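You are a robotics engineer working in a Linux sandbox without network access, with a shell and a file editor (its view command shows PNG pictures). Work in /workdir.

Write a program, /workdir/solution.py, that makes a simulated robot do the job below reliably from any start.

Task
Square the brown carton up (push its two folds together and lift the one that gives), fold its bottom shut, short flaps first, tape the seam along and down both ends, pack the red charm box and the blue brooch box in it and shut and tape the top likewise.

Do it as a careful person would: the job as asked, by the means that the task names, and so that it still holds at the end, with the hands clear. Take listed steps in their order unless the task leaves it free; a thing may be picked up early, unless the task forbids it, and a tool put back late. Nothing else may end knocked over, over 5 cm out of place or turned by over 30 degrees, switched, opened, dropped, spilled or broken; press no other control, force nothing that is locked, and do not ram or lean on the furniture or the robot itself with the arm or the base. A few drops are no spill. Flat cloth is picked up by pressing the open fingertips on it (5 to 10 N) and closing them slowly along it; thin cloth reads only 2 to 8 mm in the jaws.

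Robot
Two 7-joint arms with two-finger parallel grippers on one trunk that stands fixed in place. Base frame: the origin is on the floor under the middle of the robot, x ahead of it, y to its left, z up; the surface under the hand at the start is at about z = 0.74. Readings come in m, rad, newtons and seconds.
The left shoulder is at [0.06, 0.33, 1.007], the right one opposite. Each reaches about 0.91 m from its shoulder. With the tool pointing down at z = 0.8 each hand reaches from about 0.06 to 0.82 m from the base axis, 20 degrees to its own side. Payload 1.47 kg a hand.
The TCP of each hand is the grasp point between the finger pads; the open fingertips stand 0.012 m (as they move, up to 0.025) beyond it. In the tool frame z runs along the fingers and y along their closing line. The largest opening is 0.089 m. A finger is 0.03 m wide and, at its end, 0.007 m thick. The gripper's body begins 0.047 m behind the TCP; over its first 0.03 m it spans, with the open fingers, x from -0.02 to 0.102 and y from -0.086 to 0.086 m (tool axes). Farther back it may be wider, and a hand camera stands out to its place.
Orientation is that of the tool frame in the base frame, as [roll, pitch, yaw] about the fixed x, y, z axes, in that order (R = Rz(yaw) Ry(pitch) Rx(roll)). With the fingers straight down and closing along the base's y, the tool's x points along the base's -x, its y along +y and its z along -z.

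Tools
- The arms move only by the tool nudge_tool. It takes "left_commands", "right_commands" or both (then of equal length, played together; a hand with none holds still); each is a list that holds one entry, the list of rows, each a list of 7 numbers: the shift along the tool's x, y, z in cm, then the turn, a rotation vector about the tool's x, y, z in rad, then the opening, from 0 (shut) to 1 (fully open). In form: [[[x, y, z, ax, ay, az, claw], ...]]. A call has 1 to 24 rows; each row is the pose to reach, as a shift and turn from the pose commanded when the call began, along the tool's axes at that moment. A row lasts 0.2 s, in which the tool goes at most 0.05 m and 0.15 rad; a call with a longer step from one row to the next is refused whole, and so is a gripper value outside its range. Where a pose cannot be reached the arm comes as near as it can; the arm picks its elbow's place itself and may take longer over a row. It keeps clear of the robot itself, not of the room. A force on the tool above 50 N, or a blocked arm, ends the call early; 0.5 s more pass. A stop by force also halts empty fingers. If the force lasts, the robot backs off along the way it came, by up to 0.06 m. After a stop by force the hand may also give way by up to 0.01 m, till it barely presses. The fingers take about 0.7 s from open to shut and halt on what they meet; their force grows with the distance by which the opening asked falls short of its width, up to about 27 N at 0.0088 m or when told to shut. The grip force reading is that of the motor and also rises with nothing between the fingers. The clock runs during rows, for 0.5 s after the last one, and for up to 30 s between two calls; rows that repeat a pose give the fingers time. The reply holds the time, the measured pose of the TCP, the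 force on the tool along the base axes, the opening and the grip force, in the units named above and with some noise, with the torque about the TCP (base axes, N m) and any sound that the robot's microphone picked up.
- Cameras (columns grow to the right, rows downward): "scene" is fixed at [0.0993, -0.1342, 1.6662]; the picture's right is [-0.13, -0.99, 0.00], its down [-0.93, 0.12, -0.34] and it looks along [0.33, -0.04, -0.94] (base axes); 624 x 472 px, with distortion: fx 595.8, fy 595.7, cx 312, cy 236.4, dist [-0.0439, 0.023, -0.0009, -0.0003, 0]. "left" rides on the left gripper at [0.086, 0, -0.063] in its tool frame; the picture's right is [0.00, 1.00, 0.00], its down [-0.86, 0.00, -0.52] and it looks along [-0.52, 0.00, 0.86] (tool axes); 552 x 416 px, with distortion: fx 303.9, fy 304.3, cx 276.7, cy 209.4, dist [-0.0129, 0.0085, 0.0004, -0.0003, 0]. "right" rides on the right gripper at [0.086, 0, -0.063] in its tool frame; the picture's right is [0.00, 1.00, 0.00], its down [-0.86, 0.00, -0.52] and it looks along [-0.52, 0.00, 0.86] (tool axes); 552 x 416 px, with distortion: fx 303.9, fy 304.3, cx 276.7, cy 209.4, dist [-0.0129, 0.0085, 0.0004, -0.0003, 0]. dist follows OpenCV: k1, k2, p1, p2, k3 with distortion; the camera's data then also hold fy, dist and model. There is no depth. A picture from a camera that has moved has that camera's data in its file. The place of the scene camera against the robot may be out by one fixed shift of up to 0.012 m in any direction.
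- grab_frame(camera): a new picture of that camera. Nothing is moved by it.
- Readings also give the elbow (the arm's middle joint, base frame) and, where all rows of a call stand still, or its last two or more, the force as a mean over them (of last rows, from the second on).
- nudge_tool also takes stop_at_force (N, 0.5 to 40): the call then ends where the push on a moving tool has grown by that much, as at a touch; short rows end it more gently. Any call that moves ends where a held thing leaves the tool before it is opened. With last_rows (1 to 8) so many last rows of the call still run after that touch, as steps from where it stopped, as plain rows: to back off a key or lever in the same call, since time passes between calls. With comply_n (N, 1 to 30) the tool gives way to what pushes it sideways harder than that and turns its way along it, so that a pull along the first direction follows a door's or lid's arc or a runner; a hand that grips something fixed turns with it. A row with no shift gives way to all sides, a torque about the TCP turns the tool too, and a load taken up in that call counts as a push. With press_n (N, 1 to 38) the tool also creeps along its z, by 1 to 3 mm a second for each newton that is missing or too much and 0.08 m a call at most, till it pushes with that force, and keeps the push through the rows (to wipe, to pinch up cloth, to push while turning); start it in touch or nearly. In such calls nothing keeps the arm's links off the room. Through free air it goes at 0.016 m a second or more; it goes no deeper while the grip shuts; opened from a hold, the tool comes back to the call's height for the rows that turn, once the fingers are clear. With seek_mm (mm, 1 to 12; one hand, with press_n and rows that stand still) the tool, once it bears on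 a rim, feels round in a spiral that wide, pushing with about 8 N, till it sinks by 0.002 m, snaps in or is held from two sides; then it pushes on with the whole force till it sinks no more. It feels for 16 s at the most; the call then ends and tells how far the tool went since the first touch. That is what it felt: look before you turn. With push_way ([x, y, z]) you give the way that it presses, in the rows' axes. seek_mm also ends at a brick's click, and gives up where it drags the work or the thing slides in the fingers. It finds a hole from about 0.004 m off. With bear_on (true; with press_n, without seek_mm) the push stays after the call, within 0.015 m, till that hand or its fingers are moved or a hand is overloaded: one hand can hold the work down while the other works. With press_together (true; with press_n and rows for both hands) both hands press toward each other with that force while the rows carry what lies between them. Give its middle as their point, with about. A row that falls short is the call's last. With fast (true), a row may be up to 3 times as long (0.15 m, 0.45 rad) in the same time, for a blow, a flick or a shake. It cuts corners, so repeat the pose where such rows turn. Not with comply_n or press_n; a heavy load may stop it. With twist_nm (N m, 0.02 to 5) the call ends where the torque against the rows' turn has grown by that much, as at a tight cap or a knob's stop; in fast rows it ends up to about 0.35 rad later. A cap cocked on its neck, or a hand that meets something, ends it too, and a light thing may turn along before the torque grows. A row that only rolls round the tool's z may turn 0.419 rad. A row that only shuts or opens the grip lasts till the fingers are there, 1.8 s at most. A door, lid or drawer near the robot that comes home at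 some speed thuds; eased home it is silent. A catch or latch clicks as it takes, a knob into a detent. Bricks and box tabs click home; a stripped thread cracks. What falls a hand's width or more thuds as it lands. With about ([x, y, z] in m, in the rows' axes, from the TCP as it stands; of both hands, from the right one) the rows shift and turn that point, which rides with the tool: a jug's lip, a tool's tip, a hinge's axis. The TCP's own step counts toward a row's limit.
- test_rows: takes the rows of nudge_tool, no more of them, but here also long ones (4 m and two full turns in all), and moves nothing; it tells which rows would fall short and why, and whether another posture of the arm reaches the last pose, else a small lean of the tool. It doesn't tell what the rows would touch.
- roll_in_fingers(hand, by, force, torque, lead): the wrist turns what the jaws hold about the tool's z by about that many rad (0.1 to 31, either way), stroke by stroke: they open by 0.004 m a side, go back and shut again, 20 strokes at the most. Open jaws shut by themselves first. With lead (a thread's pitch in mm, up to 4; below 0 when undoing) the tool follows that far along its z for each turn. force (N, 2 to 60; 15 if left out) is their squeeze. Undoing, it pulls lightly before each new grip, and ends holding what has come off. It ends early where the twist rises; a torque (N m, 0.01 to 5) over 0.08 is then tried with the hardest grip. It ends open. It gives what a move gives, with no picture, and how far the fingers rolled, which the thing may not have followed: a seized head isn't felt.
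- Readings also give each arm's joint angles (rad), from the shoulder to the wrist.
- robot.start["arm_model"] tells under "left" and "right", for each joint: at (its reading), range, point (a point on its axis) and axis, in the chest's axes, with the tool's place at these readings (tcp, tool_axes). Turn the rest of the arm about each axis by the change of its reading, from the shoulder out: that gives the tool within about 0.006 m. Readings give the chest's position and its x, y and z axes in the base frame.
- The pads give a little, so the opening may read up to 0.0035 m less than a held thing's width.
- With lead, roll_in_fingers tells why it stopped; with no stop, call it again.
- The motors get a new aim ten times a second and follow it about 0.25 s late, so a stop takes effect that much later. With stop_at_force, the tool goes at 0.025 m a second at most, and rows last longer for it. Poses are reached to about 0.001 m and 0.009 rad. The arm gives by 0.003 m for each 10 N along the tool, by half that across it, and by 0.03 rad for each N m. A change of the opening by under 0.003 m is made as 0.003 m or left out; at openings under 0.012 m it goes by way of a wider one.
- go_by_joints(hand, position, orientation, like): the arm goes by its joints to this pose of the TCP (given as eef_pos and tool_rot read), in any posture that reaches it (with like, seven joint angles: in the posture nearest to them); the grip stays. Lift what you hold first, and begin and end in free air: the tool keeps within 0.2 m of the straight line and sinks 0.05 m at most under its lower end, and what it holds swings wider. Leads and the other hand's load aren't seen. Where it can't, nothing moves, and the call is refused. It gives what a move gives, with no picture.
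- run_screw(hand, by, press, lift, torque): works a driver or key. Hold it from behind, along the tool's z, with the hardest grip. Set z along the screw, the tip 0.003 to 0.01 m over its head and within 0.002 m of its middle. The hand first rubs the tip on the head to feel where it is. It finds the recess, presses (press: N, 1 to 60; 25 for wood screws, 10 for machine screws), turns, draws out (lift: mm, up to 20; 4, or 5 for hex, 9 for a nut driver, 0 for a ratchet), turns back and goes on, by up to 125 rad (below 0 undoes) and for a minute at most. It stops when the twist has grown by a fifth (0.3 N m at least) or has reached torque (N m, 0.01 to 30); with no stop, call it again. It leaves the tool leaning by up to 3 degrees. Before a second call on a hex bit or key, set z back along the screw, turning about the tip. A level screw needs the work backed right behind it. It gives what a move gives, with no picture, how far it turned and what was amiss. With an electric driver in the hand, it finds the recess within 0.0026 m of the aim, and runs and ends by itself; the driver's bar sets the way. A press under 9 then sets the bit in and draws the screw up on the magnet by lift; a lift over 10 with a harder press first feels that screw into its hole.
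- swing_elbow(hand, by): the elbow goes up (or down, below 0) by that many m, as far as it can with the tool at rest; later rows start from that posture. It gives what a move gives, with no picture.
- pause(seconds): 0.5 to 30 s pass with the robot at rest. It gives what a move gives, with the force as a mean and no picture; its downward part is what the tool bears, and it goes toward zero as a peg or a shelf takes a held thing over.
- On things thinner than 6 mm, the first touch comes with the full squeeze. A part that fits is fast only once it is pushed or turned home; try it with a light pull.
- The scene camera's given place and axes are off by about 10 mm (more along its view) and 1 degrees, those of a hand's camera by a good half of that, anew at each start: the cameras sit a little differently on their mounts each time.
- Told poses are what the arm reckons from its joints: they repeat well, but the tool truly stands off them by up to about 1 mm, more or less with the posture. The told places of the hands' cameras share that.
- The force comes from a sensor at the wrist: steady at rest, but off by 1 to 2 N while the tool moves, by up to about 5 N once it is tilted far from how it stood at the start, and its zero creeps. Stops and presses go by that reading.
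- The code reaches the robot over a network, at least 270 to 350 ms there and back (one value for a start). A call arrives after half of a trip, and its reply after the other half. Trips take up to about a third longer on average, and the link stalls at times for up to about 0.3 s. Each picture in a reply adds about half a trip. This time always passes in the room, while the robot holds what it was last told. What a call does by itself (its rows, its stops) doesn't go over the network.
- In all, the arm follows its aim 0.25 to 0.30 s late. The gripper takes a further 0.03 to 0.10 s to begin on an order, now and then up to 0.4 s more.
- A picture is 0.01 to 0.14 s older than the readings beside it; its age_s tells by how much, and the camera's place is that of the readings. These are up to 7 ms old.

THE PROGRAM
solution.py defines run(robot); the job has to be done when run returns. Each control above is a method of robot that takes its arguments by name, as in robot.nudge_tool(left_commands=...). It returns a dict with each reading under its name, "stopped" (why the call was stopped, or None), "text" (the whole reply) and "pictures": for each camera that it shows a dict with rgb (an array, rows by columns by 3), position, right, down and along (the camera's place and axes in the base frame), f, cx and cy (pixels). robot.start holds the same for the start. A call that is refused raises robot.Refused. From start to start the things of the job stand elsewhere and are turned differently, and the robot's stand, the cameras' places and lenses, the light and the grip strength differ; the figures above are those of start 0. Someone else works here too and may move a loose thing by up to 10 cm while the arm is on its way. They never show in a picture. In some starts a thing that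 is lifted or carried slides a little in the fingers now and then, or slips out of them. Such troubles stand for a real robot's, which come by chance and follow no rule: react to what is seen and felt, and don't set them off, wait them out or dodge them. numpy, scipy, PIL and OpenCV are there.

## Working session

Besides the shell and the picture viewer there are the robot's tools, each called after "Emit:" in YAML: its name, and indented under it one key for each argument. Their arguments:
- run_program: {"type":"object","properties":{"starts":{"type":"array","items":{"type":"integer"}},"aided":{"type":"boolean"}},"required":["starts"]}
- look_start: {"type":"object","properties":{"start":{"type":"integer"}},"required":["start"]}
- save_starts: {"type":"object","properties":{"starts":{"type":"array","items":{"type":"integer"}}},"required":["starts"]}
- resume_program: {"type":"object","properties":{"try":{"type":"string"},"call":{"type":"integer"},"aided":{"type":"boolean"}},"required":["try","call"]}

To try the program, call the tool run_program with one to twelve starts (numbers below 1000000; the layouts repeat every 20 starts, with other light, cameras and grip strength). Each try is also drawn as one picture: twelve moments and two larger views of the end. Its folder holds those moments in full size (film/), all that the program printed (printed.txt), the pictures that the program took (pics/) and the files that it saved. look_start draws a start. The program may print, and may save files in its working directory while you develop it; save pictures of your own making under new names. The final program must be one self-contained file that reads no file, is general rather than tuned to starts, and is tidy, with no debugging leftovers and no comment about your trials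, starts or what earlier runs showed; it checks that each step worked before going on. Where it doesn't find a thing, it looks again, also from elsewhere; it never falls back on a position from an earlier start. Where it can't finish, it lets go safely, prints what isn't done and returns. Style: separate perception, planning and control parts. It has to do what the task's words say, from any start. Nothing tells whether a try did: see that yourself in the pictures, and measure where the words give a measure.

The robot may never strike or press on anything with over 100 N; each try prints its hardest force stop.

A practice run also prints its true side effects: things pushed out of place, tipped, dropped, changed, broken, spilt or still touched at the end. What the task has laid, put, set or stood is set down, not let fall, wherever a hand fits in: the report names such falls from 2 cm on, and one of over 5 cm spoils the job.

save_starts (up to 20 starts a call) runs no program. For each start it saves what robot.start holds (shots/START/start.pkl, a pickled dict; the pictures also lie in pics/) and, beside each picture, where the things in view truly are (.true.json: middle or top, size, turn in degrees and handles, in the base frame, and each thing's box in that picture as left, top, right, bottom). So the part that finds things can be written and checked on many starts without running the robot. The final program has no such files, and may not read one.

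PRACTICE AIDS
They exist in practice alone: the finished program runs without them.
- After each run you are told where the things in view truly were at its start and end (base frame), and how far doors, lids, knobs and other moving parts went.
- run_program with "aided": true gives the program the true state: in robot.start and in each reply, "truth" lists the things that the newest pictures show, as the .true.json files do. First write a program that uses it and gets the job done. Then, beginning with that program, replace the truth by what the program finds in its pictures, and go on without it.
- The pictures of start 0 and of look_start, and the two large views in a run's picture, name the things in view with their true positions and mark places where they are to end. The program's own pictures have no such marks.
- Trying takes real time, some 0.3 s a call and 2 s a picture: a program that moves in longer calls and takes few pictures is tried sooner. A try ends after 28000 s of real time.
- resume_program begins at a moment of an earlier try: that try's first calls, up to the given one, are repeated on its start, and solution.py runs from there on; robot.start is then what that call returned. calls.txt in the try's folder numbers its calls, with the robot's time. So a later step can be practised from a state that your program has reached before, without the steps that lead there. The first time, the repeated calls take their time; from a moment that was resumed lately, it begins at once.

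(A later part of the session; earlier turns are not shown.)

```bash
cd /workdir; cat src/80_job.py
```

```text
# ======================================================================================
# The job
# ======================================================================================

ATTEMPTS = 5
UNMOVED = 0.006


class Held(NamedTuple):
    """A thing as it lay, the pose on it at which the tool took it, and the opening that frees it."""
    thing: Thing
    grasp: Pose
    open_grip: float


class Bench:
    """Keeps track of where things are, and brings the hands to them."""

    def __init__(self, robot):
        self.hands = Hands(robot)
        self.planner = Planner(self.hands.arms)
        self.eyes, self.mover, self.worker = Eyes(self.hands), Mover(self.hands, self.planner), Worker(self.hands)
        self.world, self.rounds = None, 0
        self.views, self.rivals = [], []
        self.held, self.lost, self.doubted, self.homes = {}, {}, {}, {}

    @property
    def carton(self):
        return self.world.things["carton"]

    @property
    def tactics(self):
        return Tactics(self.planner, self.world)

    def adopt(self, world):
        self.world, self.mover.blocks, self.mover.middle = world, world.blocks, world.middle

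    def expect(self, carton, *rivals):
        """Note the state that the carton should be in, and others that it may be in instead."""
        self.world.things["carton"], self.rivals = carton, list(rivals)

    def in_hand(self, side):
        thing, grasp, _ = self.held[side]
        return replace(thing, pose=self.hands.pose(side).carry(grasp.inverse()))

    def look(self, *cameras):
        hiding = [block for side in self.held for block in self.in_hand(side).blocks()]
        return [view.without(hiding) for view in self.eyes.look(*cameras)]

    def tour(self):
        """Bring the free hands' cameras to one viewpoint after another, a little elsewhere each time round."""
        shift = 0.05 * heading(110 * self.rounds) * bool(self.rounds)
        self.rounds += 1
        self.mover.stand_by()
        for side in [side for side in SIDES if side not in self.held]:
            out = self.hands.arms[side].mirror
            y = out * 0.25 - 0.1
            for eye, target, rolls in (((0.33, y, 1.2), (0.62, -0.12, TABLE), (150, 180, 210)),
                                       ((0.38, y - out * 0.22, 1.22), (0.62, out * 0.1 - 0.1, TABLE), (90, -90)),
                                       ((0.36, y - out * 0.05, 1.19), (0.7, -0.12, 0.8), (0,)),
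                                       ((0.42, y, 1.28), (0.48, y - out * 0.06, TABLE), (0,))):
                if self.mover.point_camera(side, eye + shift, vec(*target), rolls):
                    yield side
            self.mover.stand_by(side)
        yield from ("scene", *SIDES)

    def survey(self):
        """Look at the table from many places, which also tells how the cameras sit."""
        self.views = [self.hands.picture(camera) for camera in self.tour()]
        self.eyes.calibrate(self.views)
        self.adopt(first_world(self.views))

    def update(self, sought=()):
        """Take over what the latest views show; returns the names of the things that they do."""
        seen = set()
        for name, thing in {**self.world.things, **self.lost}.items():
            guesses = [thing, *self.rivals] if name == "carton" else [thing]
            sighting = follow_up(self.views, self.world, guesses, name in sought or name in self.lost)
            if believed(sighting):
                self.world.things[name] = sighting.thing
                self.lost.pop(name, None)
                seen.add(name)
        return seen

    def review(self, *wanted):
        """Stand back and see where everything is; look from other places for the carton and what else is wanted."""
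        self.mover.stand_by()
        self.views = self.look()
        missing = {"carton", *wanted} - self.update()
        if missing:
            self.views = [view for camera in self.tour() for view in self.look(camera)]
            missing -= self.update(missing)
        if missing:
            raise Setback(f"the {missing.pop()} was not found")
        self.rivals = []

    def locate(self, name):
        if name in self.lost:
            self.review(name)
        return self.world.things[name]

    def approach(self, name, planning):
        """Bring the hands over a thing that is still where it was seen; returns the plan and its paths.

        The hands hide much of it there, so less is asked of that view each time a free one shows it unmoved.
        """
        plan, confirmed = None, 0
        for _ in range(ATTEMPTS):
            thing = self.locate(name)
            plan = plan if confirmed else planning(thing)
            if not plan:
                raise Cramped(f"the hands have no room at the {name}")
            self.mover.begin(plan, thing)
            views = unhidden(self.look("scene", *plan.tracks), self.world, thing)
            sighting = refine(views, thing)
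            clear = sighting.support >= enough_support(thing) * (0.6 if confirmed else 1.0)
            there = clear and sighting.thing.distance(thing) < (0.02 if confirmed else 0.01)
            if there:
                thing = self.world.things[name] = refine(views + unhidden(self.views, self.world, thing), thing).thing
            if there or confirmed > 1:
                paths = plan.paths(thing)
                self.worker.play(paths, "hover")
                return plan, paths
            self.review(name)
            confirmed = confirmed + 1 if self.world.things[name].distance(thing) < UNMOVED else 0
        raise Setback(f"the {name} does not keep still")

    def close_in(self, name, planning):
        """Go on till the hands all but touch the thing, and take a last look, unless that has misled here before."""
        plan, paths = self.approach(name, planning)
        self.worker.approach(paths, "near")
        thing, doubted = self.world.things[name], self.doubted.pop(name, None)
        misleading = doubted and doubted.distance(thing) < UNMOVED
        if not misleading and has_moved(self.look("scene", *paths), self.world, thing):
            self.doubted[name] = thing
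            self.worker.approach(paths, "hover")
            raise Setback(f"the {name} has moved")
        return plan, paths

    def work_on_carton(self, planning, action, outcomes=None):
        """Do something to the carton and see what has become of it; outcomes gives its likely states."""
        plan, paths = self.close_in("carton", planning)
        self.expect(*(outcomes(self.carton) if outcomes else [plan.goal]), self.carton)
        action(paths)
        self.review()

    def set_right(self, name, planning):
        """Turn a thing that has fallen; how it then lies is to be seen anew."""
        plan, paths = self.close_in(name, planning)
        self.lost[name] = self.world.things[name] = plan.goal
        self.worker.carry(paths)

    def pick_up(self, name, planning, grasp, width, load):
        paths = self.close_in(name, planning)[1]
        (side, path), = paths.items()
        self.worker.grasp(paths, width)
        self.hands.load[side], self.mover.cares[side] = load, carrying_cares(grasp, self.world.table)
        self.held[side] = Held(self.world.things.pop(name), grasp, path["near"][0].grip)
        self.homes.setdefault(name, self.held[side].thing)
        self.worker.play(paths, "lift", step=0.012)

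    def present_grasp(self, side):
        """The tool's pose on the thing that it holds, which may have slid in the fingers."""
        if not self.hands.holds(side):
            raise Setback("the hand lost what it held")
        thing, grasp, _ = self.held[side]
        sighting = refine_held(self.eyes.look(side), self.in_hand(side), grasp.p)
        if sighting.support < 0.3 or thing.upper_side < 1:
            return grasp
        return sighting.thing.pose.inverse().carry(self.hands.pose(side)).gripping(grasp.grip)

    def sound_grasp(self, side, leeway):
        """The present grasp; what has slid too far is put down, to be taken anew."""
        grasp, held, palm = self.present_grasp(side), self.held[side], vec(0, 0, -0.1)
        if norm(grasp.points(palm) - held.grasp.points(palm)) > leeway:
            self.mover.stand_by(other(side))
            self.put_down(side, held.thing)
            raise Setback(f"the {held.thing.name} had slid in the fingers")
        return grasp

    def put_down(self, side, there):
        _, grasp, open_grip = self.held[side]
        plan = self.tactics.put_back(there, side, grasp, open_grip)
        if not plan:
            raise Setback(f"the place for the {there.name} is out of reach")
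        self.mover.begin(plan, there)
        self.worker.set_down({side: putting_back(there, self.present_grasp(side), open_grip)})
        self.let_go(side)
        self.world.things[there.name] = there
        self.review(there.name)

    def let_go(self, side):
        self.hands.load[side], self.mover.cares[side] = NO_LOAD, ()
        return self.held.pop(side).thing

    def recover(self):
        """After a setback, get clear and see how things stand."""
        for side in [side for side in self.held if not self.hands.holds(side)]:
            thing = self.let_go(side)
            self.lost[thing.name] = thing
        if self.world:
            self.worker.withdraw(self.carton)
            self.review()


class Job(Bench):
    """Each step looks, plans, acts and checks; after a Setback it can be run again."""

    def __init__(self, robot):
        super().__init__(robot)
        self.berth_way, self.packed, self.rips = None, set(), Counter()
        self.troubles = Setback, robot.Refused

    def square(self):
        for limit in (EASY, HARD, HARD):
            if self.carton.skew < 45 and worst([self.tactics.square(self.carton)]) > limit:
                self.work_on_carton(self.tactics.drag_to_square, self.worker.drag)
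        if self.carton.skew < SQUARE_ENOUGH:
            self.work_on_carton(self.tactics.square, self.worker.square,
                                lambda carton: [carton.opened(skew) for skew in (84, 70, 50, 30)])
        if self.carton.skew < SQUARE_ENOUGH:
            raise Setback("the carton is not square")

    def turn_up(self, end):
        def need(carton):
            return [self.tactics.fold_short(carton) if end == BOTTOM else self.tactics.carry(carton, carton, 0.02)]

        for _ in range(6):
            if self.carton.upper_end == end:
                return
            self.work_on_carton(lambda carton: self.tactics.tip_toward(carton, end, need), self.worker.tip)
        raise Setback("the carton did not turn over")

    def make_room(self, need):
        """Carry the carton to where what comes next is easy, unless it is so already."""
        lift = 0.005 if self.packed else 0.02
        action = self.worker.tip if self.carton.long_flaps.max() > LONG_FOLDED else self.worker.carry
        for limit in (EASY, HARD):
            if worst(need(self.carton)) > limit:
                self.work_on_carton(lambda carton: self.tactics.carry_for(carton, need, lift), action)

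    def fold_short(self, end):
        self.turn_up(end)
        for deepest in SHORT_FOLD + vec(0, 10):
            if self.carton.short_flaps.min() < SHORT_FOLDED:
                if not self.tactics.fold_short(self.carton):
                    self.make_room(lambda carton: [self.tactics.fold_short(carton)])
                self.work_on_carton(partial(self.tactics.fold_short, deepest=deepest), self.worker.fold_short,
                                    lambda carton: [carton.folded(angle) for angle in (SHORT_REST, SHORT_REST / 2)])
        if self.carton.short_flaps.min() < SHORT_FOLDED:
            raise Setback("the short flaps did not stay down")

    def fold_long(self, end):
        self.fold_short(end)
        if self.carton.long_flaps.max() < LONG_FOLDED:
            self.make_room(self.tactics.for_taping)
        if self.carton.long_flaps.min() < LONG_FOLDED:
            self.work_on_carton(self.tactics.fold_long, self.worker.fold_long, lambda carton: [
                carton.folded(90, angles) for angles in (LONG_REST, (LONG_REST, 0), (0, LONG_REST))])
        if self.carton.long_flaps.min() < LONG_FOLDED:
            raise Setback("the long flaps did not fold")

    def right_gun(self):
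        self.set_right(Gun.name, lambda gun: self.tactics.right_gun(gun, self.homes.get(Gun.name, gun)))

    def take_gun(self):
        if self.held:
            return
        for _ in range(3):
            if not self.tactics.take_gun(self.locate(Gun.name)):
                self.right_gun()
        self.pick_up(Gun.name, self.tactics.take_gun, GUN_GRASP, HANDLE_HIGH[1] - HANDLE_LOW[1], gun_load(GUN_GRASP))

    def tape(self, end):
        if not self.is_taped(end):
            self.lay_tape(end)
            self.mover.retire("left")
            self.put_gun_back()
            if not self.is_taped(end):
                raise Setback("the tape does not cover the seam and both ends")
        self.expect(self.carton.sealed())
        self.rips.clear()

    def lay_tape(self, end):
        if self.carton.upper_end != end or not self.tactics.tape(self.carton):
            self.put_gun_back()
            self.fold_long(end)
            self.make_room(self.tactics.for_taping)
        self.take_gun()
        plans = self.tactics.tape(self.carton)
        if not plans:
            raise Setback("the seam is out of the gun's reach")
        rolling, shut, steady = plans
        self.mover.begin(rolling, self.carton)
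        self.mover.begin(shut, self.carton)
        views = self.look("scene", "left")
        sighting = refine(views, self.carton)
        if sighting.support < 0.4 or sighting.thing.distance(self.carton) > 0.015:
            raise Setback("the carton has moved")
        self.expect(refine(views + self.views, self.carton).thing)
        grasp, (direction,) = self.sound_grasp("right", 0.025), rolling.tracks["right"].choice
        taper = Taper(self.worker, taping(self.carton, grasp, direction), direction, self.rips)
        self.expect(self.carton.folded(90, 90), self.carton.folded(90, LONG_REST))
        with self.worker.holding(shut.paths(self.carton)):
            taper.start()
        self.mover.stand_by("left")
        taper.cross()
        self.mover.begin(steady, self.carton)
        with self.worker.holding(steady.paths(self.carton)):
            taper.finish()

    def is_taped(self, end):
        return self.carton.upper_end == end and self.carton.long_flaps.min() > SHUT and not self.tape_is_missing()

    def tape_is_missing(self):
        """An end that the pictures leave in doubt is looked at from close by; out of reach, the sound has to tell."""
        carton = self.carton
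        for end in BOTH_WAYS:
            wall = level_frame(carton, carton.lid_height - 0.03, end).carry(Pose(X * HALF_LENGTH, np.eye(3)))
            eyes = [wall.points(vec(x, y, z)) for x, z in ((0.17, 0.22), (0.11, 0.2), (0.12, 0.27))
                    for y in (0, 0.1, -0.1)]
            if not all(tape_shown(self.views, carton, end)):
                if any(self.mover.point_camera("left", eye, wall.p) for eye in eyes):
                    self.views += self.look("left")
        self.mover.stand_by()
        shown = {end: tape_shown(self.views, carton, end) for end in (0, *BOTH_WAYS)}
        return (any(False in stretches for stretches in shown.values())
                or any(None in shown[end] and self.rips[end] < len(shown[end]) for end in BOTH_WAYS))

    def put_gun_back(self):
        home = self.homes.get(Gun.name)
        if home and (self.held or not self.locate(Gun.name).lies_like(home)):
            self.take_gun()
            self.put_down("right", home)
            if not self.locate(Gun.name).lies_like(home):
                raise Setback("the tape gun is not in its place")
        self.homes.pop(Gun.name, None)

    def take_box(self, box):
        if not self.held:
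            box = self.locate(box.name)
            self.pick_up(box.name, self.tactics.take_box, box_grasp(box), 2 * box.half[1], box_load(box))
        return next(iter(self.held))

    def make_way(self):
        """Put down what is held, or else put the box that is most in the way further off."""
        for side, held in self.held.items():
            return self.put_down(side, held.thing)
        for box in sorted(self.world.boxes, key=lambda box: box.blocks()[0].distance(self.world.middle)):
            take = self.tactics.take_box(box)
            there = take and self.tactics.out_of_the_way(box, *take.tracks)
            if there:
                return self.put_down(self.take_box(box), there)

    def for_packing(self, carton):
        return self.tactics.for_packing(carton, [self.berth_way] if self.packed else BERTH_WAYS)

    def prepare_packing(self):
        self.make_room(self.for_packing)
        plans = self.for_packing(self.carton)
        if worst(plans) == np.inf:
            raise Cramped("the carton cannot be packed where it stands")
        self.berth_way, = (track.choice for track in plans[0].tracks.values())

    def is_inside(self, box):
        """Look into the carton for a box, from right above it if it does not show at once."""
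        if shows_inside(self.views, self.carton, box):
            return True
        for side in SIDES:
            if self.mover.point_camera(side, at_height(self.carton.pose.p, TABLE + 0.4), self.carton.pose.p):
                return shows_inside(self.look(side), self.carton, box)
        return False

    def ready_box(self, name):
        """See to it that a box lies so that a hand can take it and bring it into the carton."""
        for _ in range(3):
            self.locate(name)
            if worst(self.tactics.for_packing(self.carton, [self.berth_way])) > HARD:
                self.prepare_packing()
            if not self.locate(name).on_end:
                return
            self.set_right(name, self.tactics.lay_down)

    def pack(self, colour):
        box = Box.lying(colour)
        if box.name not in self.lost or not self.is_inside(box):
            if not self.held:
                self.ready_box(box.name)
            side = self.take_box(box)
            box = self.held[side].thing
            self.approach("carton", lambda carton: self.tactics.pack(carton, box, side, self.berth_way))
            grasp = self.sound_grasp(side, 0.011)
            self.worker.set_down({side: packing(self.carton, box, grasp, *self.berth_way)})
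            lay = self.let_go(side)
            self.review()
            if box.upper_side >= 0 and not self.is_inside(box):
                self.lost[box.name] = lay
                raise Setback(f"the {box.name} is not in the carton")
        self.lost.pop(box.name, None)
        self.packed.add(box.name)
        self.mover.stand_by()

    def steps(self):
        def closing(name, end):
            return [(f"fold the {name}'s short flaps", partial(self.fold_short, end)),
                    (f"fold the {name}'s long flaps", partial(self.fold_long, end)),
                    ("take the tape gun", self.take_gun),
                    (f"tape the {name}", partial(self.tape, end)),
                    ("put the tape gun back", self.put_gun_back)]

        return [("find the things", self.survey),
                ("square the carton up", self.square),
                ("turn its bottom up", partial(self.turn_up, BOTTOM)),
                *closing("bottom", BOTTOM),
                ("turn its top up", partial(self.turn_up, TOP)),
                ("set it ready for packing", self.prepare_packing),
                ("pack the red box", partial(self.pack, "red")),
                ("pack the blue box", partial(self.pack, "blue")),
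                *closing("top", TOP)]

    def attempt(self, name, step):
        """Try a step till it works; tells whether it did."""
        trouble = None
        for _ in range(ATTEMPTS):
            try:
                if trouble:
                    self.recover()
                if isinstance(trouble, Cramped):
                    self.make_way()
                step()
                return True
            except self.troubles as setback:
                trouble = setback
                print(f"Could not {name} yet: {setback}")
        return False

    def give_up(self):
        """Get clear, and put down what is held: where it lay, or else right below the hand."""
        with suppress(*self.troubles):
            self.recover()
        for side, held in list(self.held.items()):
            with suppress(*self.troubles):
                self.put_down(side, held.thing)
        for side, held in self.held.items():
            with suppress(*self.troubles):
                self.worker.set_down_here(side, held.open_grip)

    def do(self):
        steps = self.steps()
        while steps and self.attempt(*steps[0]):
            del steps[0]
        if steps:
            self.give_up()
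            print("Not done:", "; ".join(name for name, _ in steps))
```

```bash
cd /workdir && ls runs/097_start201 | head -80 | tr '\n' ' '; echo; wc runs/097_start201/log.txt; grep -n "" runs/097_start201/log.txt | tail -60 | cut -c1-220
```

```text
calls.txt film film.png log.txt odd.txt pics printed.txt q.txt solution.py state_01.pkl state_02.pkl state_03.pkl state_04.pkl state_05.pkl state_06.pkl state_07.pkl state_08.pkl state_09.pkl state_10.pkl state_11.pkl state_12.pkl state_13.pkl state_14.pkl state_15.pkl state_21.pkl state_22.pkl state_23.pkl state_24.pkl state_25.pkl state_26.pkl state_27.pkl state_28.pkl state_29.pkl v0017.pkl v0021.pkl v0026.pkl v0030.pkl v0035.pkl v0041.pkl v0045.pkl v0049.pkl v0052.pkl v0053.pkl v0054.pkl v0060.pkl v0061.pkl v0062.pkl v0065.pkl v0066.pkl v0067.pkl v0084.pkl v0085.pkl v0086.pkl v0094.pkl v0095.pkl v0096.pkl v0099.pkl v0100.pkl v0101.pkl v0118.pkl v0119.pkl v0120.pkl v0128.pkl v0129.pkl v0130.pkl v0133.pkl v0134.pkl v0135.pkl v0147.pkl v0148.pkl v0149.pkl v0154.pkl v0155.pkl v0156.pkl v0159.pkl v0160.pkl v0161.pkl v0169.pkl v0170.pkl v0171.pkl 
 149 1719 9915 runs/097_start201/log.txt
90:   #477 nudge_tool stopped in row 11 (left hand): the force on the tool changed by as muc
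91:   #487 see 550,-99,-124 sk87 2,4,4,1 s0.97 err 1,-0,2/-0.2 | sk87 B90,90,90,90 @615,-139
92:[11] pack the blue box #487 t=876 real 1568 cpu 65
93:   #493 at blue box cost 0.21 {'l': (-1,)} err -1,-1,0/0.4 
94:   #502 nudge_tool  heard: thud
95:   #503 DROP blue box leg 0 hop 3/3 at [ 0.592 -0.069  0.965]
96:   Could not pack the blue box yet: the left arm did not get through: TESTDROP held thing left
97:   #503 saved 24
98:   #513 see 549,-99,-124 sk87 1,4,4,1 s0.97 err 1,-0,2/-0.1 | sk87 B90,90,90,90 @614,-139
99:   #513 see blue box s0.24 err 45,-129,18/-56.3 up [0. 0. 1.] at [ 0.619 -0.21 ] -133
100:[12] fold the top's short flaps #513 t=918 real 1632 cpu 66
101:   #523 at carton cost 0.55 {'l': (-1,), 'r': (1,)} err 1,0,2/-0.0 
102:   #527 see 549,-99,-124 sk87 1,5,0,2 s0.74 err 2,1,2/0.1 | sk87 B90,90,90,90 @614,-139
103:   #539 see 550,-99,-124 sk87 70,70,2,1 s0.94 err 1,-1,2/-0.0 | sk87 B90,90,90,90 T66,66,0,0 @614,-138
104:[13] fold the top's long flaps #539 t=963 real 1726 cpu 68
105:   #545 at carton cost 0.34 {'r': (-1, -1)} err 2,0,2/-0.2 -> 591,-64,-20 sk87 70,70,2,1
106:   #548 see 549,-99,-125 sk87 70,70,-1,1 s0.83 err 1,-1,2/-0.6 | sk87 B90,90,90,90 T66,66,0,0 @614,-138
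107:   #561 see 591,-65,-20 sk87 70,70,3,2 s0.92 err 0,-1,2/-0.1 | sk87 B90,90,90,90 T66,66,0,0 @614,9
108:   #570 at carton cost 0.51 {'l': (1,), 'r': (-1,)} err 0,0,2/-0.2 
109:   #574 see 592,-65,-20 sk87 70,70,0,2 s0.78 err 1,-1,2/-0.3 | sk87 B90,90,90,90 T66,66,0,0 @614,9
110:   #587 see 591,-65,-20 sk87 90,90,46,56 s0.97 err 0,-1,2/-0.2 | sk87 B90,90,90,90 T89,89,52,45 @614,9
111:[14] take the tape gun #587 t=1062 real 1914 cpu 80
112:   #595 at tape gun cost 0.58 {'r': ()} err 1,2,0/0.9 
113:   #598 see tape gun s0.54 err 0,2,0/1.3 up [0. 0. 1.] at [ 0.805 -0.515] 13
114:[15] tape the top #600 t=1085 real 1952 cpu 80
115:   #608 go_by_joints stopped (right hand): the held thing left the tool; the commanded pose heard: thud
116:Could not tape the top yet: the right arm did not get through: stopped (right hand): the held thing left the tool; the commanded pose is now the measured one
117:   #608 saved 25
118:   #613 see 591,-65,-20 sk87 90,90,45,57 s0.97 err 0,-1,2/-0.2 | sk87 B90,90,90,90 T89,89,52,45 @614,9
119:   #613 see tape gun s0.77 err -2,-5,-2/0.5 up [0. 0. 1.] at [ 1.03  -0.423] -5
120:   #619 at tape gun cost 0.51 {'r': ()} err 1,2,0/1.2 
121:   #622 see tape gun s0.57 err 1,1,0/2.6 up [0. 0. 1.] at [ 1.03  -0.422] -3
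122:   #630 nudge_tool  heard: thud
123:   #631 DROP tape gun leg 1 hop 5/5 at [ 0.78  -0.138  0.957]
124:   Could not tape the top yet: the right arm did not get through: TESTDROP held thing left
125:   #631 saved 26
126:   #639 see 578,-61,-21 sk87 90,90,45,56 s0.96 err -1,-0,2/0.3 | sk87 B90,90,90,90 T89,89,52,45 @602,13
127:   #650 held tape gun s0.04 d [  0.   0. -19.] [-0.   4.6 -0. ] err -20,-40,99/-38.2
128:     #656 bear l 10.6/12.0 in 3 by 5 o46.0 
129:     #664 bear r -0.3/5.8 in 4 by 16 o22.0 rip0
130:Could not tape the top yet: the gun did not meet the carton
131:   #664 saved 27
132:   #680 see 561,-53,-21 sk87 90,90,52,51 s0.96 err -1,-0,2/0.4 | sk87 B90,90,90,90 T89,89,53,53 @585,20
133:   #691 held tape gun s0.04 d [ -0.   0. -17.] [-0.   4.1  0. ] err -21,-35,102/-36.4
134:     #696 bear l 10.3/12.0 in 2 by 5 o46.0 
135:     #704 bear r 0.5/5.8 in 4 by 16 o22.0 rip0
136:Could not tape the top yet: the gun did not meet the carton
137:   #704 saved 28
138:   #722 see 545,-47,-21 sk87 90,90,52,50 s0.95 err -1,-1,2/0.4 | sk87 B90,90,90,90 T89,89,53,53 @569,27
139:   #734 held tape gun s0.06 d [ -0.   0. -30.] [ 0.   7.5 -0. ] err -17,-24,102/-17.3
140:     #739 bear l 10.4/12.0 in 2 by 4 o45.5 
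141:     #747 bear r 0.5/5.8 in 4 by 16 o22.0 rip0
142:Could not tape the top yet: the gun did not meet the carton
143:   #747 saved 29
144:   #765 see 529,-41,-21 sk87 90,90,52,50 s0.96 err -0,-1,2/0.3 | sk87 B90,90,90,90 T89,89,53,53 @552,33
145:   #770 held tape gun s0.02 d [1. 0. 1.] [-0.  -0.4  0. ] err -81,79,58/29.4
146:   #773 nudge_tool stopped in row 8 (right hand): the force on the tool changed by as muc
147:   #781 see 529,-41,-21 sk87 90,90,53,56 s0.96 err -0,-1,2/0.3 | sk87 B90,90,90,90 T89,89,53,53 @552,33
148:   #781 see tape gun s0.88 err 3,3,0/0.4 up [0. 0. 1.] at [ 1.083 -0.555] -32
149:end #781 t=1392 real 2679
```

```bash
cd /workdir && cat src/35_finding.py src/40_watching.py
```

```text
# ======================================================================================
# Perception: finding things
# ======================================================================================

CELL = 0.004
HIDDEN = 0.2


class Sighting(NamedTuple):
    """support is the share of the thing's outline that the pictures bear out, or HIDDEN if too little is in view."""
    thing: Thing
    support: float


def find_table(views):
    """The grey top, from its near edge and its sides."""
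    xs, ys = np.arange(0.0, 1.3, 0.005), np.arange(-1.0, 0.8, 0.005)
    grid = level_grid(xs, ys, TABLE)
    bright = [view.sample(view.shade[..., 1], view.project(grid)) for view in views]
    greys = [colour_at([view], "grey", grid) for view in views]
    total = 0
    for shade, (grey, seen) in zip(bright, greys):
        usual = shade[(grey > 0.5) & (grid[..., 0] > 0.25) & (grid[..., 0] < 0.7)]
        if len(usual):
            total = total + grey * (shade > np.median(usual) - 0.55)
    top = np.float32(total / np.maximum(sum(seen for _, seen in greys), 1))

    def step(profile):
        return np.convolve(profile, np.r_[np.ones(4), 0, -np.ones(4)] / 4, "same")

    best = None
    for yaw in np.arange(-20, 20.1, 0.5):
        turned = grid @ turn(UP, yaw).T
        image = View.sample(top, (turned[..., 1::-1] - (ys[0], xs[0])) / 0.005)
        across, along = step(image[(xs > 0.3) & (xs < 0.7)].mean(0)), step(image[:, (ys > -0.45) & (ys < 0.15)].mean(1))
        near = np.argmax(along * (xs > 0.16) * (xs < 0.55))
        right, left = np.argmax(across * (ys < -0.25)), np.argmin(across * (ys > 0))
        sharpness = along[near] + across[right] - across[left]
        if best is None or sharpness > best[0]:
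            pose = Pose(turn(UP, yaw) @ vec(xs[near], ys[right], 0), turn(UP, yaw))
            best = sharpness, Table(pose, ys[left] - ys[right])
    return best[1] if best[0] > 0.9 else None


def find_leaflet(views, table):
    """Blocks round the leaflet that stands at the back, from the features on its face."""
    i, j, a, b = matched_rays(views)
    p, R = np.array([view.pose.p for view in views]), np.array([view.pose.R for view in views])
    a, b, base = np.einsum("nij,nj->ni", R[i], a), np.einsum("nij,nj->ni", R[j], b), p[j] - p[i]
    normal = np.cross(a, b)
    points = p[i] + a * ((np.cross(base, b) * normal).sum(1) / (normal ** 2).sum(1))[:, None]
    sure = (norm(normal) > 0.2) & (np.abs((base * unit(normal)).sum(1)) < 0.002)
    points = points[sure & (points[:, 2] > TABLE + 0.02) & (points[:, 2] < TABLE + 0.3) & (table.inset(points) > 0)]
    if len(points) < 30:
        return None
    terms = np.c_[np.ones(len(points)), points[:, 1], points[:, 2] - TABLE]
    picks = np.random.default_rng(0).integers(len(points), size=(200, 3))
    planes = (np.linalg.pinv(terms[picks]) @ points[picks, :1])[..., 0]
    face = np.abs(planes @ terms.T - points[:, 0]) < 0.005
    face = face[face.sum(1).argmax()]
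    foot, drift, slant = np.linalg.lstsq(terms[face], points[face, 0], rcond=None)[0]
    axes = frame(UP, vec(1, -drift, 0))
    sideways = np.percentile((points[face] - vec(foot, 0, 0)) @ axes[:, 1], (0.5, 99.5))
    half = max(LEAFLET_SIZE[1] / 2, LEAFLET_SIZE[1] - 0.02 - np.ptp(sideways) / 2)
    stand = Pose(vec(foot, 0, TABLE) + axes[:, 1] * sideways.mean(), axes)
    lean = np.degrees(np.arctan(slant * axes[0, 0]))
    front = Pose(stand.p, axes @ turn(vec(0, 1, 0), lean))
    return [Block.between((0, -half, 0), (0.06, half, LEAFLET_SIZE[2] / cos(lean)), front),
            Block.between((0.1, -half, 0), (LEAFLET_SIZE[0], half, LEAFLET_SIZE[2] * 0.75), stand)]


def likely_places(views, thing, centre, reach, yaws, table, count):
    """The thing at the few places and turns where its colours fit best."""
    marks = thing.marks()
    pad = int(max(norm(mark.points).max() for mark in marks) / CELL) + 2
    cells = 2 * int(reach / CELL / 2)
    xs, ys = (c + CELL * np.arange(-cells - pad, cells + pad + 1) for c in centre[:2])
    scores = np.zeros((len(yaws), cells + 1, cells + 1), np.float32)
    for mark in marks:
        grid = level_grid(xs, ys, mark.z)
        image = np.float32(colour_at(views, mark.colour, grid)[0] * (table.inset(grid) > -0.03))
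        image = cv2.GaussianBlur(image, (0, 0), 0.8) * (mark.weight / len(mark.points))
        for score, yaw in zip(scores, yaws):
            for i, j in np.round(mark.points @ turn(UP, yaw)[:2, :2].T / CELL).astype(int) + pad:
                score += image[i:i + 2 * cells + 1:2, j:j + 2 * cells + 1:2]
    places = []
    for _ in range(count):
        k, i, j = np.unravel_index(scores.argmax(), scores.shape)
        if scores[k, i, j] > 0.2:
            places.append(thing.placed(vec(xs[pad + 2 * i], ys[pad + 2 * j]), yaws[k]))
        scores[np.abs(wrap(yaws - yaws[k])) < 9, max(i - 1, 0):i + 2, max(j - 1, 0):j + 2] = 0
    return places


def outline(view, solids):
    """Points along the solids' outline in a view: two vertex numbers, share, outward normal, colour."""
    vertices = np.concatenate([solid.vertices for solid in solids])
    pixels, depths = np.float32(view.project(vertices)), (vertices - view.pose.p) @ view.pose.R[:, 2]
    covered = {solid.colour: np.zeros(view.clear.shape, np.uint8) for solid in solids}
    rows, first = [], 0
    for solid in solids:
        own = slice(first, first + len(solid.vertices))
        ring, first = first + cv2.convexHull(pixels[own], returnPoints=False)[:, 0], own.stop
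        if depths[own].min() < 0.02 or not solid.shows_to(view.pose.p):
            continue
        cv2.fillConvexPoly(covered[solid.colour], np.int32(pixels[ring] * 16), 1, cv2.LINE_8, 4)
        for a, b in zip(ring, np.roll(ring, -1)):
            dx, dy = pixels[b] - pixels[a]
            count = int(np.hypot(dx, dy) / 6 + 0.6) * bool(solid.colour)
            rows += [(a, b, (k + 0.5) / count, dy, -dx, list(covered).index(solid.colour)) for k in range(count)]
    rows = np.array(rows).reshape(-1, 6)
    a, b, share, normals = rows[:, 0].astype(int), rows[:, 1].astype(int), rows[:, 2:3], unit(rows[:, 3:5])
    colours = np.array(list(covered))[rows[:, 5].astype(int)]
    at = view.project(vertices[a] * (1 - share) + vertices[b] * share)
    keep = np.minimum(view.sample(view.clear, at + 5 * normals), view.sample(view.clear, at - 5 * normals)) > 0.99
    for colour, mask in covered.items():
        outside = view.sample(mask, at + 2.2 * normals) + view.sample(mask, at + 5 * normals) == 0
        keep &= outside | (colours != colour) & bool(colour)
    return a[keep], b[keep], share[keep], normals[keep], colours[keep]


def nearest_edges(view, at, normals, colours, window):
    """How many pixels outward the colour really ends, and how clearly."""
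    offsets = np.arange(-window - 4, window + 4.1, 0.5)
    pixels = at[:, None] + normals[:, None] * offsets[:, None]
    tangents = normals[:, None, ::-1] * (1, -1)
    rgb = 1 + sum(view.sample(view.soft, pixels + k * tangents) for k in (-1.5, 0, 1.5)) / 3
    like = np.zeros(pixels.shape[:2])
    for colour in set(colours):
        like[colours == colour] = view.sample(view.likeness(colour), pixels[colours == colour])
    change, usual = rgb[:, 10:-6] - rgb[:, 6:-10], rgb[:, 8:-8]
    lighter = (change * unit(usual)).sum(-1)
    strength = np.hypot(norm(change - lighter[..., None] * unit(usual)), 0.2 * lighter) / norm(usual)
    inside = np.maximum.reduce([like[:, k:k - 16] for k in (0, 2, 4)])
    outside = np.maximum(like[:, 13:-3], like[:, 15:-1])
    visible = view.sample(view.clear, pixels[:, 8:-8] + 3 * normals[:, None])
    clarity = strength * inside * visible * (1 - 0.85 * outside)
    peak = (clarity / (1 + (offsets[8:-8] / (1.5 * window)) ** 2)).argmax(1)
    near = strength * (np.abs(np.arange(strength.shape[1]) - peak[:, None]) <= 3)
    near = np.maximum(near - 0.6 * near.max(1, keepdims=True), 0) + 1e-12
    return near @ offsets[8:-8] / near.sum(1), np.clip(clarity[np.arange(len(peak)), peak] / 0.03, 0, 1)


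def fit_outline(views, solids_for, doubts, windows=(12, 8, 5, 3, 3)):
    """The changes, of about the size of doubts, with which a model's outline lies on the pictures' edges."""
    x, support = np.zeros(len(doubts)), 0.0
    for window in windows:
        solids = solids_for(x * doubts)
        shapes = np.array([np.concatenate([solid.vertices for solid in solids_for((x + nudge) * doubts)])
                           for nudge in np.r_[np.zeros((1, len(x))), 0.01 * np.eye(len(x))]])
        found = []
        for view in views:
            a, b, share, normals, colours = outline(view, solids)
            if len(a) > 3:
                at = view.project(shapes[:, a] * (1 - share) + shapes[:, b] * share)
                slopes = ((at[1:] - at[0]) * normals).sum(-1).T / 0.01
                found.append((slopes, *nearest_edges(view, at[0], normals, colours, window)))
        if sum(len(f[0]) for f in found) < 20:
            return x * doubts, HIDDEN
        slopes, gaps, clarity = map(np.concatenate, zip(*found))
        step = np.zeros(len(x))
        for scale in (window, window / 2, window / 3, window / 3):
            weight = 0.2 * clarity / (1 + ((gaps - slopes @ step) / scale) ** 2) ** 2
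            step = np.linalg.solve(slopes.T * weight @ slopes + np.eye(len(x)), slopes.T @ (weight * gaps) - x)
        x = x + step
        support = float(np.mean((clarity > 0.4) & (np.abs(gaps - slopes @ step) < 2)))
    return x * doubts, support


def refine(views, thing):
    change, support = fit_outline(views, lambda x: thing.varied(x).solids(), thing.doubts())
    return Sighting(thing.varied(change), support)


def bare_share(views, thing):
    """The share of a thing's silhouette in which the pictures show the bare table."""
    bare = []
    for view in views:
        covered = np.zeros(view.clear.shape, np.uint8)
        for solid in sorted(thing.solids(), key=lambda solid: not solid.colour):
            cv2.fillConvexPoly(covered, cv2.convexHull(np.int32(view.project(solid.vertices))), int(bool(solid.colour)))
        bare.append(view.likeness("grey")[cv2.erode(covered, np.ones((5, 5))) * view.clear > 0])
    return np.concatenate(bare).sum() / (1 + sum(map(len, bare)))


def refine_held(views, thing, pinch):
    """A thing in the jaws may have slid along the pads, which lie across its y, and turned about the pinch.

    The fit's other changes only take up the camera's errors.
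    """
    def slid(x):
        R = from_rotvec(x[3:])
        return replace(thing, pose=thing.pose.carry(Pose(pinch - R @ pinch + x[:3], R)))

    doubts, windows = vec(0.01, 0.0007, 0.004, 0.008, 0.1, 0.008), (40, 24, 12, 8, 5, 5)
    fits = [fit_outline(views, lambda x: slid(x).solids(), doubts, windows[first:]) for first in (3, 1, 0)]
    change, support = next(fit for fit in fits if fit[1] > max(support for _, support in fits) - 0.05)
    return Sighting(slid(change * (1, 0, 1, 0, 1, 0)), support)


def find(views, thing, table, reach=None, turns=180):
    """The best sighting of a thing within reach of where it is thought to be, or else on the whole table."""
    centre = thing.pose.p if reach else table.pose.points(vec(TABLE_DEPTH / 2, table.width / 2, 0))
    yaws = thing.yaw + np.arange(-turns, turns + 1, 5.0)
    guesses = likely_places(views, thing, centre, reach or table.width / 2 + 0.05, yaws, table, 3 if reach else 6)
    return max((refine(views, guess) for guess in guesses + [thing] * bool(reach)),
               key=lambda sighting: sighting.support, default=Sighting(thing, 0.0))


def right_way_round(views, flat):
    """A flat carton's outline fits two ways; the slots of its upper layer tell which is true."""
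    def slot_darkness(carton):
        level = Pose(at_height(carton.pose.p, TABLE + 0.01), turn(UP, carton.yaw))
        spots = level.points(level_grid(np.arange(-0.044, -0.017, 0.001), np.r_[-115:-55:5, 60:120:5] / 1000, 0.0))
        depth = 0.0
        for view in views:
            pixels = view.project(spots)
            seen = view.sample(view.clear, pixels).min(0) > 0.99
            if seen.sum() > 5:
                profile = view.sample(view.shade[..., 1], pixels)[:, seen].mean(1)
                depth += np.median(profile) - profile.min()
        return depth

    return refine(views, max((flat, flat.moved(0, 0, 180)), key=slot_darkness))


def tape_shown(views, carton, end=0):
    """For stretches of the seam, or of the end at 1 or -1, whether tape shows there; None where no view tells.

    Tape differs in tint from the card beside it.
    """
    up = carton.upper_end * UP
    if end:
        normal, middles = end * X, [end * X * (HALF_LENGTH + BOARD) + up * height for height in (0.038, 0.024, 0.009)]
    else:
        normal, middles = up, [X * along + up * (LONG_HINGE + BOARD) for along in np.linspace(-0.094, 0.094, 10)]
    across = vec(-0.055, -0.047, -0.014, -0.008, 0.008, 0.014, 0.047, 0.055)[:, None, None] * Y
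    verdicts = []
    for middle in middles:
        patch = carton.pose.points(middle + across + np.linspace(-0.004, 0.004, 5)[:, None] * np.cross(Y, normal))
        contrasts = []
        for view in views:
            pixels = view.project(patch)
            facing = unit(view.pose.p - carton.pose.points(middle)) @ carton.pose.R @ normal
            if facing > 0.35 and view.sample(view.clear, pixels).min() > 0.99:
                tints = view.sample(view.tint, pixels).mean(1)
                contrasts.append(norm(tints[2:6] - tints[[0, 1, 6, 7]].mean(0)).min())
        verdicts.append(bool(max(contrasts) > 0.055) if contrasts else None)
    return verdicts


def shows_inside(views, carton, box):
    """Whether a good part of a box's lid shows on the carton's floor."""
    length, width, height = BOX_SIZES[box.colour]
    spots = level_grid(np.arange(-HALF_LENGTH, HALF_LENGTH, CELL), np.arange(-HALF_WIDTH, HALF_WIDTH, CELL), height)
    spots = at_height(carton.pose.p, carton.floor_height) + spots @ turn(UP, carton.yaw).T
    return max(colour_at([view], box.colour, spots)[0].sum() for view in views) * CELL ** 2 > 0.15 * length * width


# ======================================================================================
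# Perception: keeping track
# ======================================================================================


def enough_support(thing):
    upright_gun = isinstance(thing, Gun) and thing.upper_side > 0
    return 0.6 if isinstance(thing, Carton) else 0.55 if upright_gun else 0.4


def believed(sighting):
    return sighting.support >= enough_support(sighting.thing)


class Eyes:
    """Takes pictures and corrects them by what is known of each camera."""

    def __init__(self, hands):
        self.hands, self.mounts, self.greys = hands, {}, {}

    def calibrate(self, views):
        self.mounts = calibrate(views)
        for camera, mount in self.mounts.items():
            self.greys[camera] = table_tint([view.correct(mount, (0, 0)) for view in views if view.camera == camera])
        for view in views:
            self.corrected(view)

    def corrected(self, view):
        return view.correct(self.mounts[view.camera], self.greys[view.camera])

    def look(self, *cameras):
        return [self.corrected(self.hands.picture(camera)) for camera in cameras or ("scene", *SIDES)]


def first_world(views):
    """The table and all that is on it, from pictures alone."""
    table = find_table(views)
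    leaflet = table and find_leaflet(views, table)
    if not table:
        raise Setback("the table was not found")
    world = World(table, leaflet or [Block.between((0.34, 0, 0), (TABLE_DEPTH, table.width, TABLE + 0.28), table.pose)])
    for thing in (Carton.flat(), Gun.lying(), Box.lying("red"), Box.lying("blue")):
        sighting = find([view.without(distractions(world, thing)) for view in views], thing, table)
        if not believed(sighting):
            raise Setback(f"the {thing.name} was not found")
        world.things[thing.name] = sighting.thing
    world.things["carton"] = right_way_round(views, world.things["carton"]).thing
    return world


def distractions(world, thing):
    """Blocks round the other things, which may hide a small thing or be taken for it."""
    others = [known for name, known in world.things.items() if thing.name not in (name, "carton")]
    return [block for known in others for block in known.blocks()]


def unhidden(views, world, thing):
    """The views, blind where other things are in front of a thing."""
    def in_front(view, block):
        return block.distance(np.linspace(thing.skin(), view.pose.p, 60)).min() < 0.015

    return [view.without([block for block in distractions(world, thing) if in_front(view, block)]) for view in views]


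def follow_up(views, world, guesses, anywhere=False):
    """The best sighting of a thing that is in one of some states: where it is expected, near there, or anywhere."""
    def merit(sighting):
        """A box's pale base looks like the table, so that does not count against it."""
        return sighting.support - (0 if isinstance(sighting.thing, Box) else 4 * bare_share(views, sighting.thing))

    def best_of(sightings):
        return max(sightings, key=lambda sighting: merit(sighting) + 0.04 * (sighting is sightings[0]))

    def doubtful(sighting):
        return sighting.support < enough_support(sighting.thing) + 0.15

    views = [view.without(distractions(world, guesses[0])) for view in views]
    best = best_of([refine(views, guess) for guess in guesses])
    if doubtful(best):
        best = best_of([find(views, guess, world.table, 0.13, 60) for guess in guesses])
    if anywhere:
        best = best_of([best] + [find(views, guess, world.table) for guess in guesses + guesses[0].upsets()])
    return best


def has_moved(views, world, thing):
    """Whether a thing is not where it is expected, or else fits clearly better elsewhere."""
    here, best = refine(unhidden(views, world, thing), thing), follow_up(views, world, [thing])
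    likelier = best if best.support > here.support + 0.15 else here
    return here.support < HIDDEN or likelier.thing.distance(thing) > 0.018
```

```bash
cd /workdir && cat runs/0[5-9]*/log.txt | grep "held tape gun" | awk '{print $5}' | sort | uniq -c | tr '\n' ' '; echo; cat runs/0[5-9]*/log.txt | grep "held .* box" | awk '{print $5}' | sort | uniq -c | tr '\n' ' '; echo; for s in 200 202 206 211 213 218 210; do echo "== $s"; grep -E "DROP (tape|red|blue)|see tape gun|see (red|blue) box|Could not|saved" runs/097_start$s/log.txt | grep -v TESTDROP | tail -9 | cut -c1-150; done
```

```text
      1 s0.02       2 s0.04       1 s0.06       1 s0.42       4 s0.44       2 s0.45       1 s0.46       2 s0.47       4 s0.48      10 s0.49       6 s0.50       7 s0.51      14 s0.52      17 s0.53      15 s0.54      13 s0.55      15 s0.56      14 s0.57       6 s0.58       8 s0.59      10 s0.60      10 s0.61       8 s0.62       9 s0.63      10 s0.64       5 s0.65       9 s0.66       2 s0.67       4 s0.68       4 s0.70       5 s0.71       2 s0.72       1 s0.74       2 s0.76       1 s0.77 
      1 s0.10       1 s0.11       1 s0.20       2 s0.66       1 s0.71       1 s0.74       1 s0.77       2 s0.78       1 s0.82       1 s0.83       1 s0.87       3 s0.88       5 s0.89       3 s0.90       1 s0.91       3 s0.92       5 s0.93       3 s0.94       2 s0.95       3 s0.96      13 s0.97       1 s0.98       9 s0.99      46 s1.00 
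== 200
Could not tape the bottom yet: the tape gun was not found
   #384 saved 24
   #387 see red box s0.59 err 0,1,0/-1.7 up [0. 0. 1.] at [0.467 0.041] -105
   #387 see tape gun s0.47 err 6,-0,-11/3.4 up [0. 0. 1.] at [0.438 0.01 ] -134
   #390 see tape gun s0.48 err 5,1,-11/2.5 up [0. 0. 1.] at [0.436 0.013] -134
   #428 see tape gun s0.46 err 5,-1,-11/3.4 up [0. 0. 1.] at [0.436 0.009] -134
Could not tape the bottom yet: the tape gun was not found
   #428 saved 25
   #431 see tape gun s0.49 err 6,3,-11/1.4 up [0. 0. 1.] at [0.435 0.018] -136
== 202
Could not put the tape gun back yet: the hands have no room at the tape gun
   #737 saved 28
   #740 see tape gun s0.80 err 4,4,-2/-1.3 up [ 0.  0. -1.] at [ 0.378 -0.337] -70
Could not put the tape gun back yet: the hands have no room at the tape gun
   #740 saved 29
   #743 see tape gun s0.65 err 3,2,-2/-2.3 up [ 0.  0. -1.] at [ 0.374 -0.34 ] -71
Could not put the tape gun back yet: the hands have no room at the tape gun
   #743 saved 30
   #746 see tape gun s0.79 err 7,6,-2/-1.9 up [ 0.  0. -1.] at [ 0.379 -0.336] -71
== 206
Could not tape the bottom yet: the hands have no room at the tape gun
   #239 saved 23
   #242 see tape gun s0.43 err 13,-1,-35/-2.5 up [ 0.4 -0.9  0. ] at [ 0.591 -0.023] -175
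Could not tape the bottom yet: the hands have no room at the tape gun
   #242 saved 24
   #245 see tape gun s0.43 err 12,-2,-35/-2.3 up [ 0.4 -0.9  0. ] at [ 0.59  -0.024] -174
Could not tape the bottom yet: the hands have no room at the tape gun
   #245 saved 25
   #248 see tape gun s0.42 err 13,-1,-35/-2.5 up [ 0.4 -0.9  0. ] at [ 0.591 -0.023] -174
== 211
Could not tape the top yet: the hands have no room at the tape gun
   #763 saved 26
   #766 see tape gun s0.40 err 24,12,-45/-12.3 up [ 0.  0. -1.] at [ 0.811 -0.373] -78
Could not tape the top yet: the hands have no room at the tape gun
   #766 saved 27
   #769 see tape gun s0.41 err 24,12,-45/-12.6 up [ 0.  0. -1.] at [ 0.81  -0.373] -79
Could not tape the top yet: the hands have no room at the tape gun
   #769 saved 28
   #772 see tape gun s0.39 err 24,11,-45/-12.4 up [ 0.  0. -1.] at [ 0.811 -0.374] -78
== 213
   #505 see tape gun s0.26 err -190,-16,-17/175.8 up [0. 0. 1.] at [ 0.19 -0.58] -179
Could not put the tape gun back yet: the tape gun was not found
   #505 saved 25
   #508 see tape gun s0.30 err -175,-17,-17/175.6 up [0. 0. 1.] at [ 0.205 -0.58 ] -179
   #511 see tape gun s0.30 err -175,-17,-17/175.6 up [0. 0. 1.] at [ 0.205 -0.58 ] -179
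   #547 see tape gun s0.36 err -191,-17,-17/175.8 up [0. 0. 1.] at [ 0.189 -0.581] -179
Could not put the tape gun back yet: the tape gun was not found
   #547 saved 26
   #550 see tape gun s0.30 err -175,-17,-17/175.6 up [0. 0. 1.] at [ 0.205 -0.58 ] -179
== 218
   #263 see tape gun s0.83 err 3,2,-2/-3.3 up [ 0.  0. -1.] at [ 0.659 -0.168] 102
Could not tape the bottom yet: the hands have no room at the tape gun
   #263 saved 22
Could not tape the bottom yet: the hands have no room at the tape gun
   #291 saved 23
Could not tape the bottom yet: the hands have no room at the tape gun
   #320 saved 24
Could not tape the bottom yet: the hands have no room at the tape gun
   #323 saved 25
== 210
   #639 see blue box s0.23 err -134,-422,-1/-42.7 up [0. 0. 1.] at [ 0.332 -0.511] 92
Could not pack the blue box yet: the blue box was not found
   #639 saved 26
   #642 see blue box s0.22 err -134,-422,-1/-42.5 up [0. 0. 1.] at [ 0.332 -0.511] 92
   #650 see blue box s0.21 err 506,-461,-26/-43.2 up [0. 0. 1.] at [ 0.972 -0.55 ] 92
   #686 see blue box s0.17 err 479,-499,-16/41.0 up [0. 0. 1.] at [ 0.945 -0.588] 176
Could not pack the blue box yet: the blue box was not found
   #686 saved 27
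   #689 see blue box s0.21 err -114,-425,-1/-42.7 up [0. 0. 1.] at [ 0.352 -0.514] -88
```

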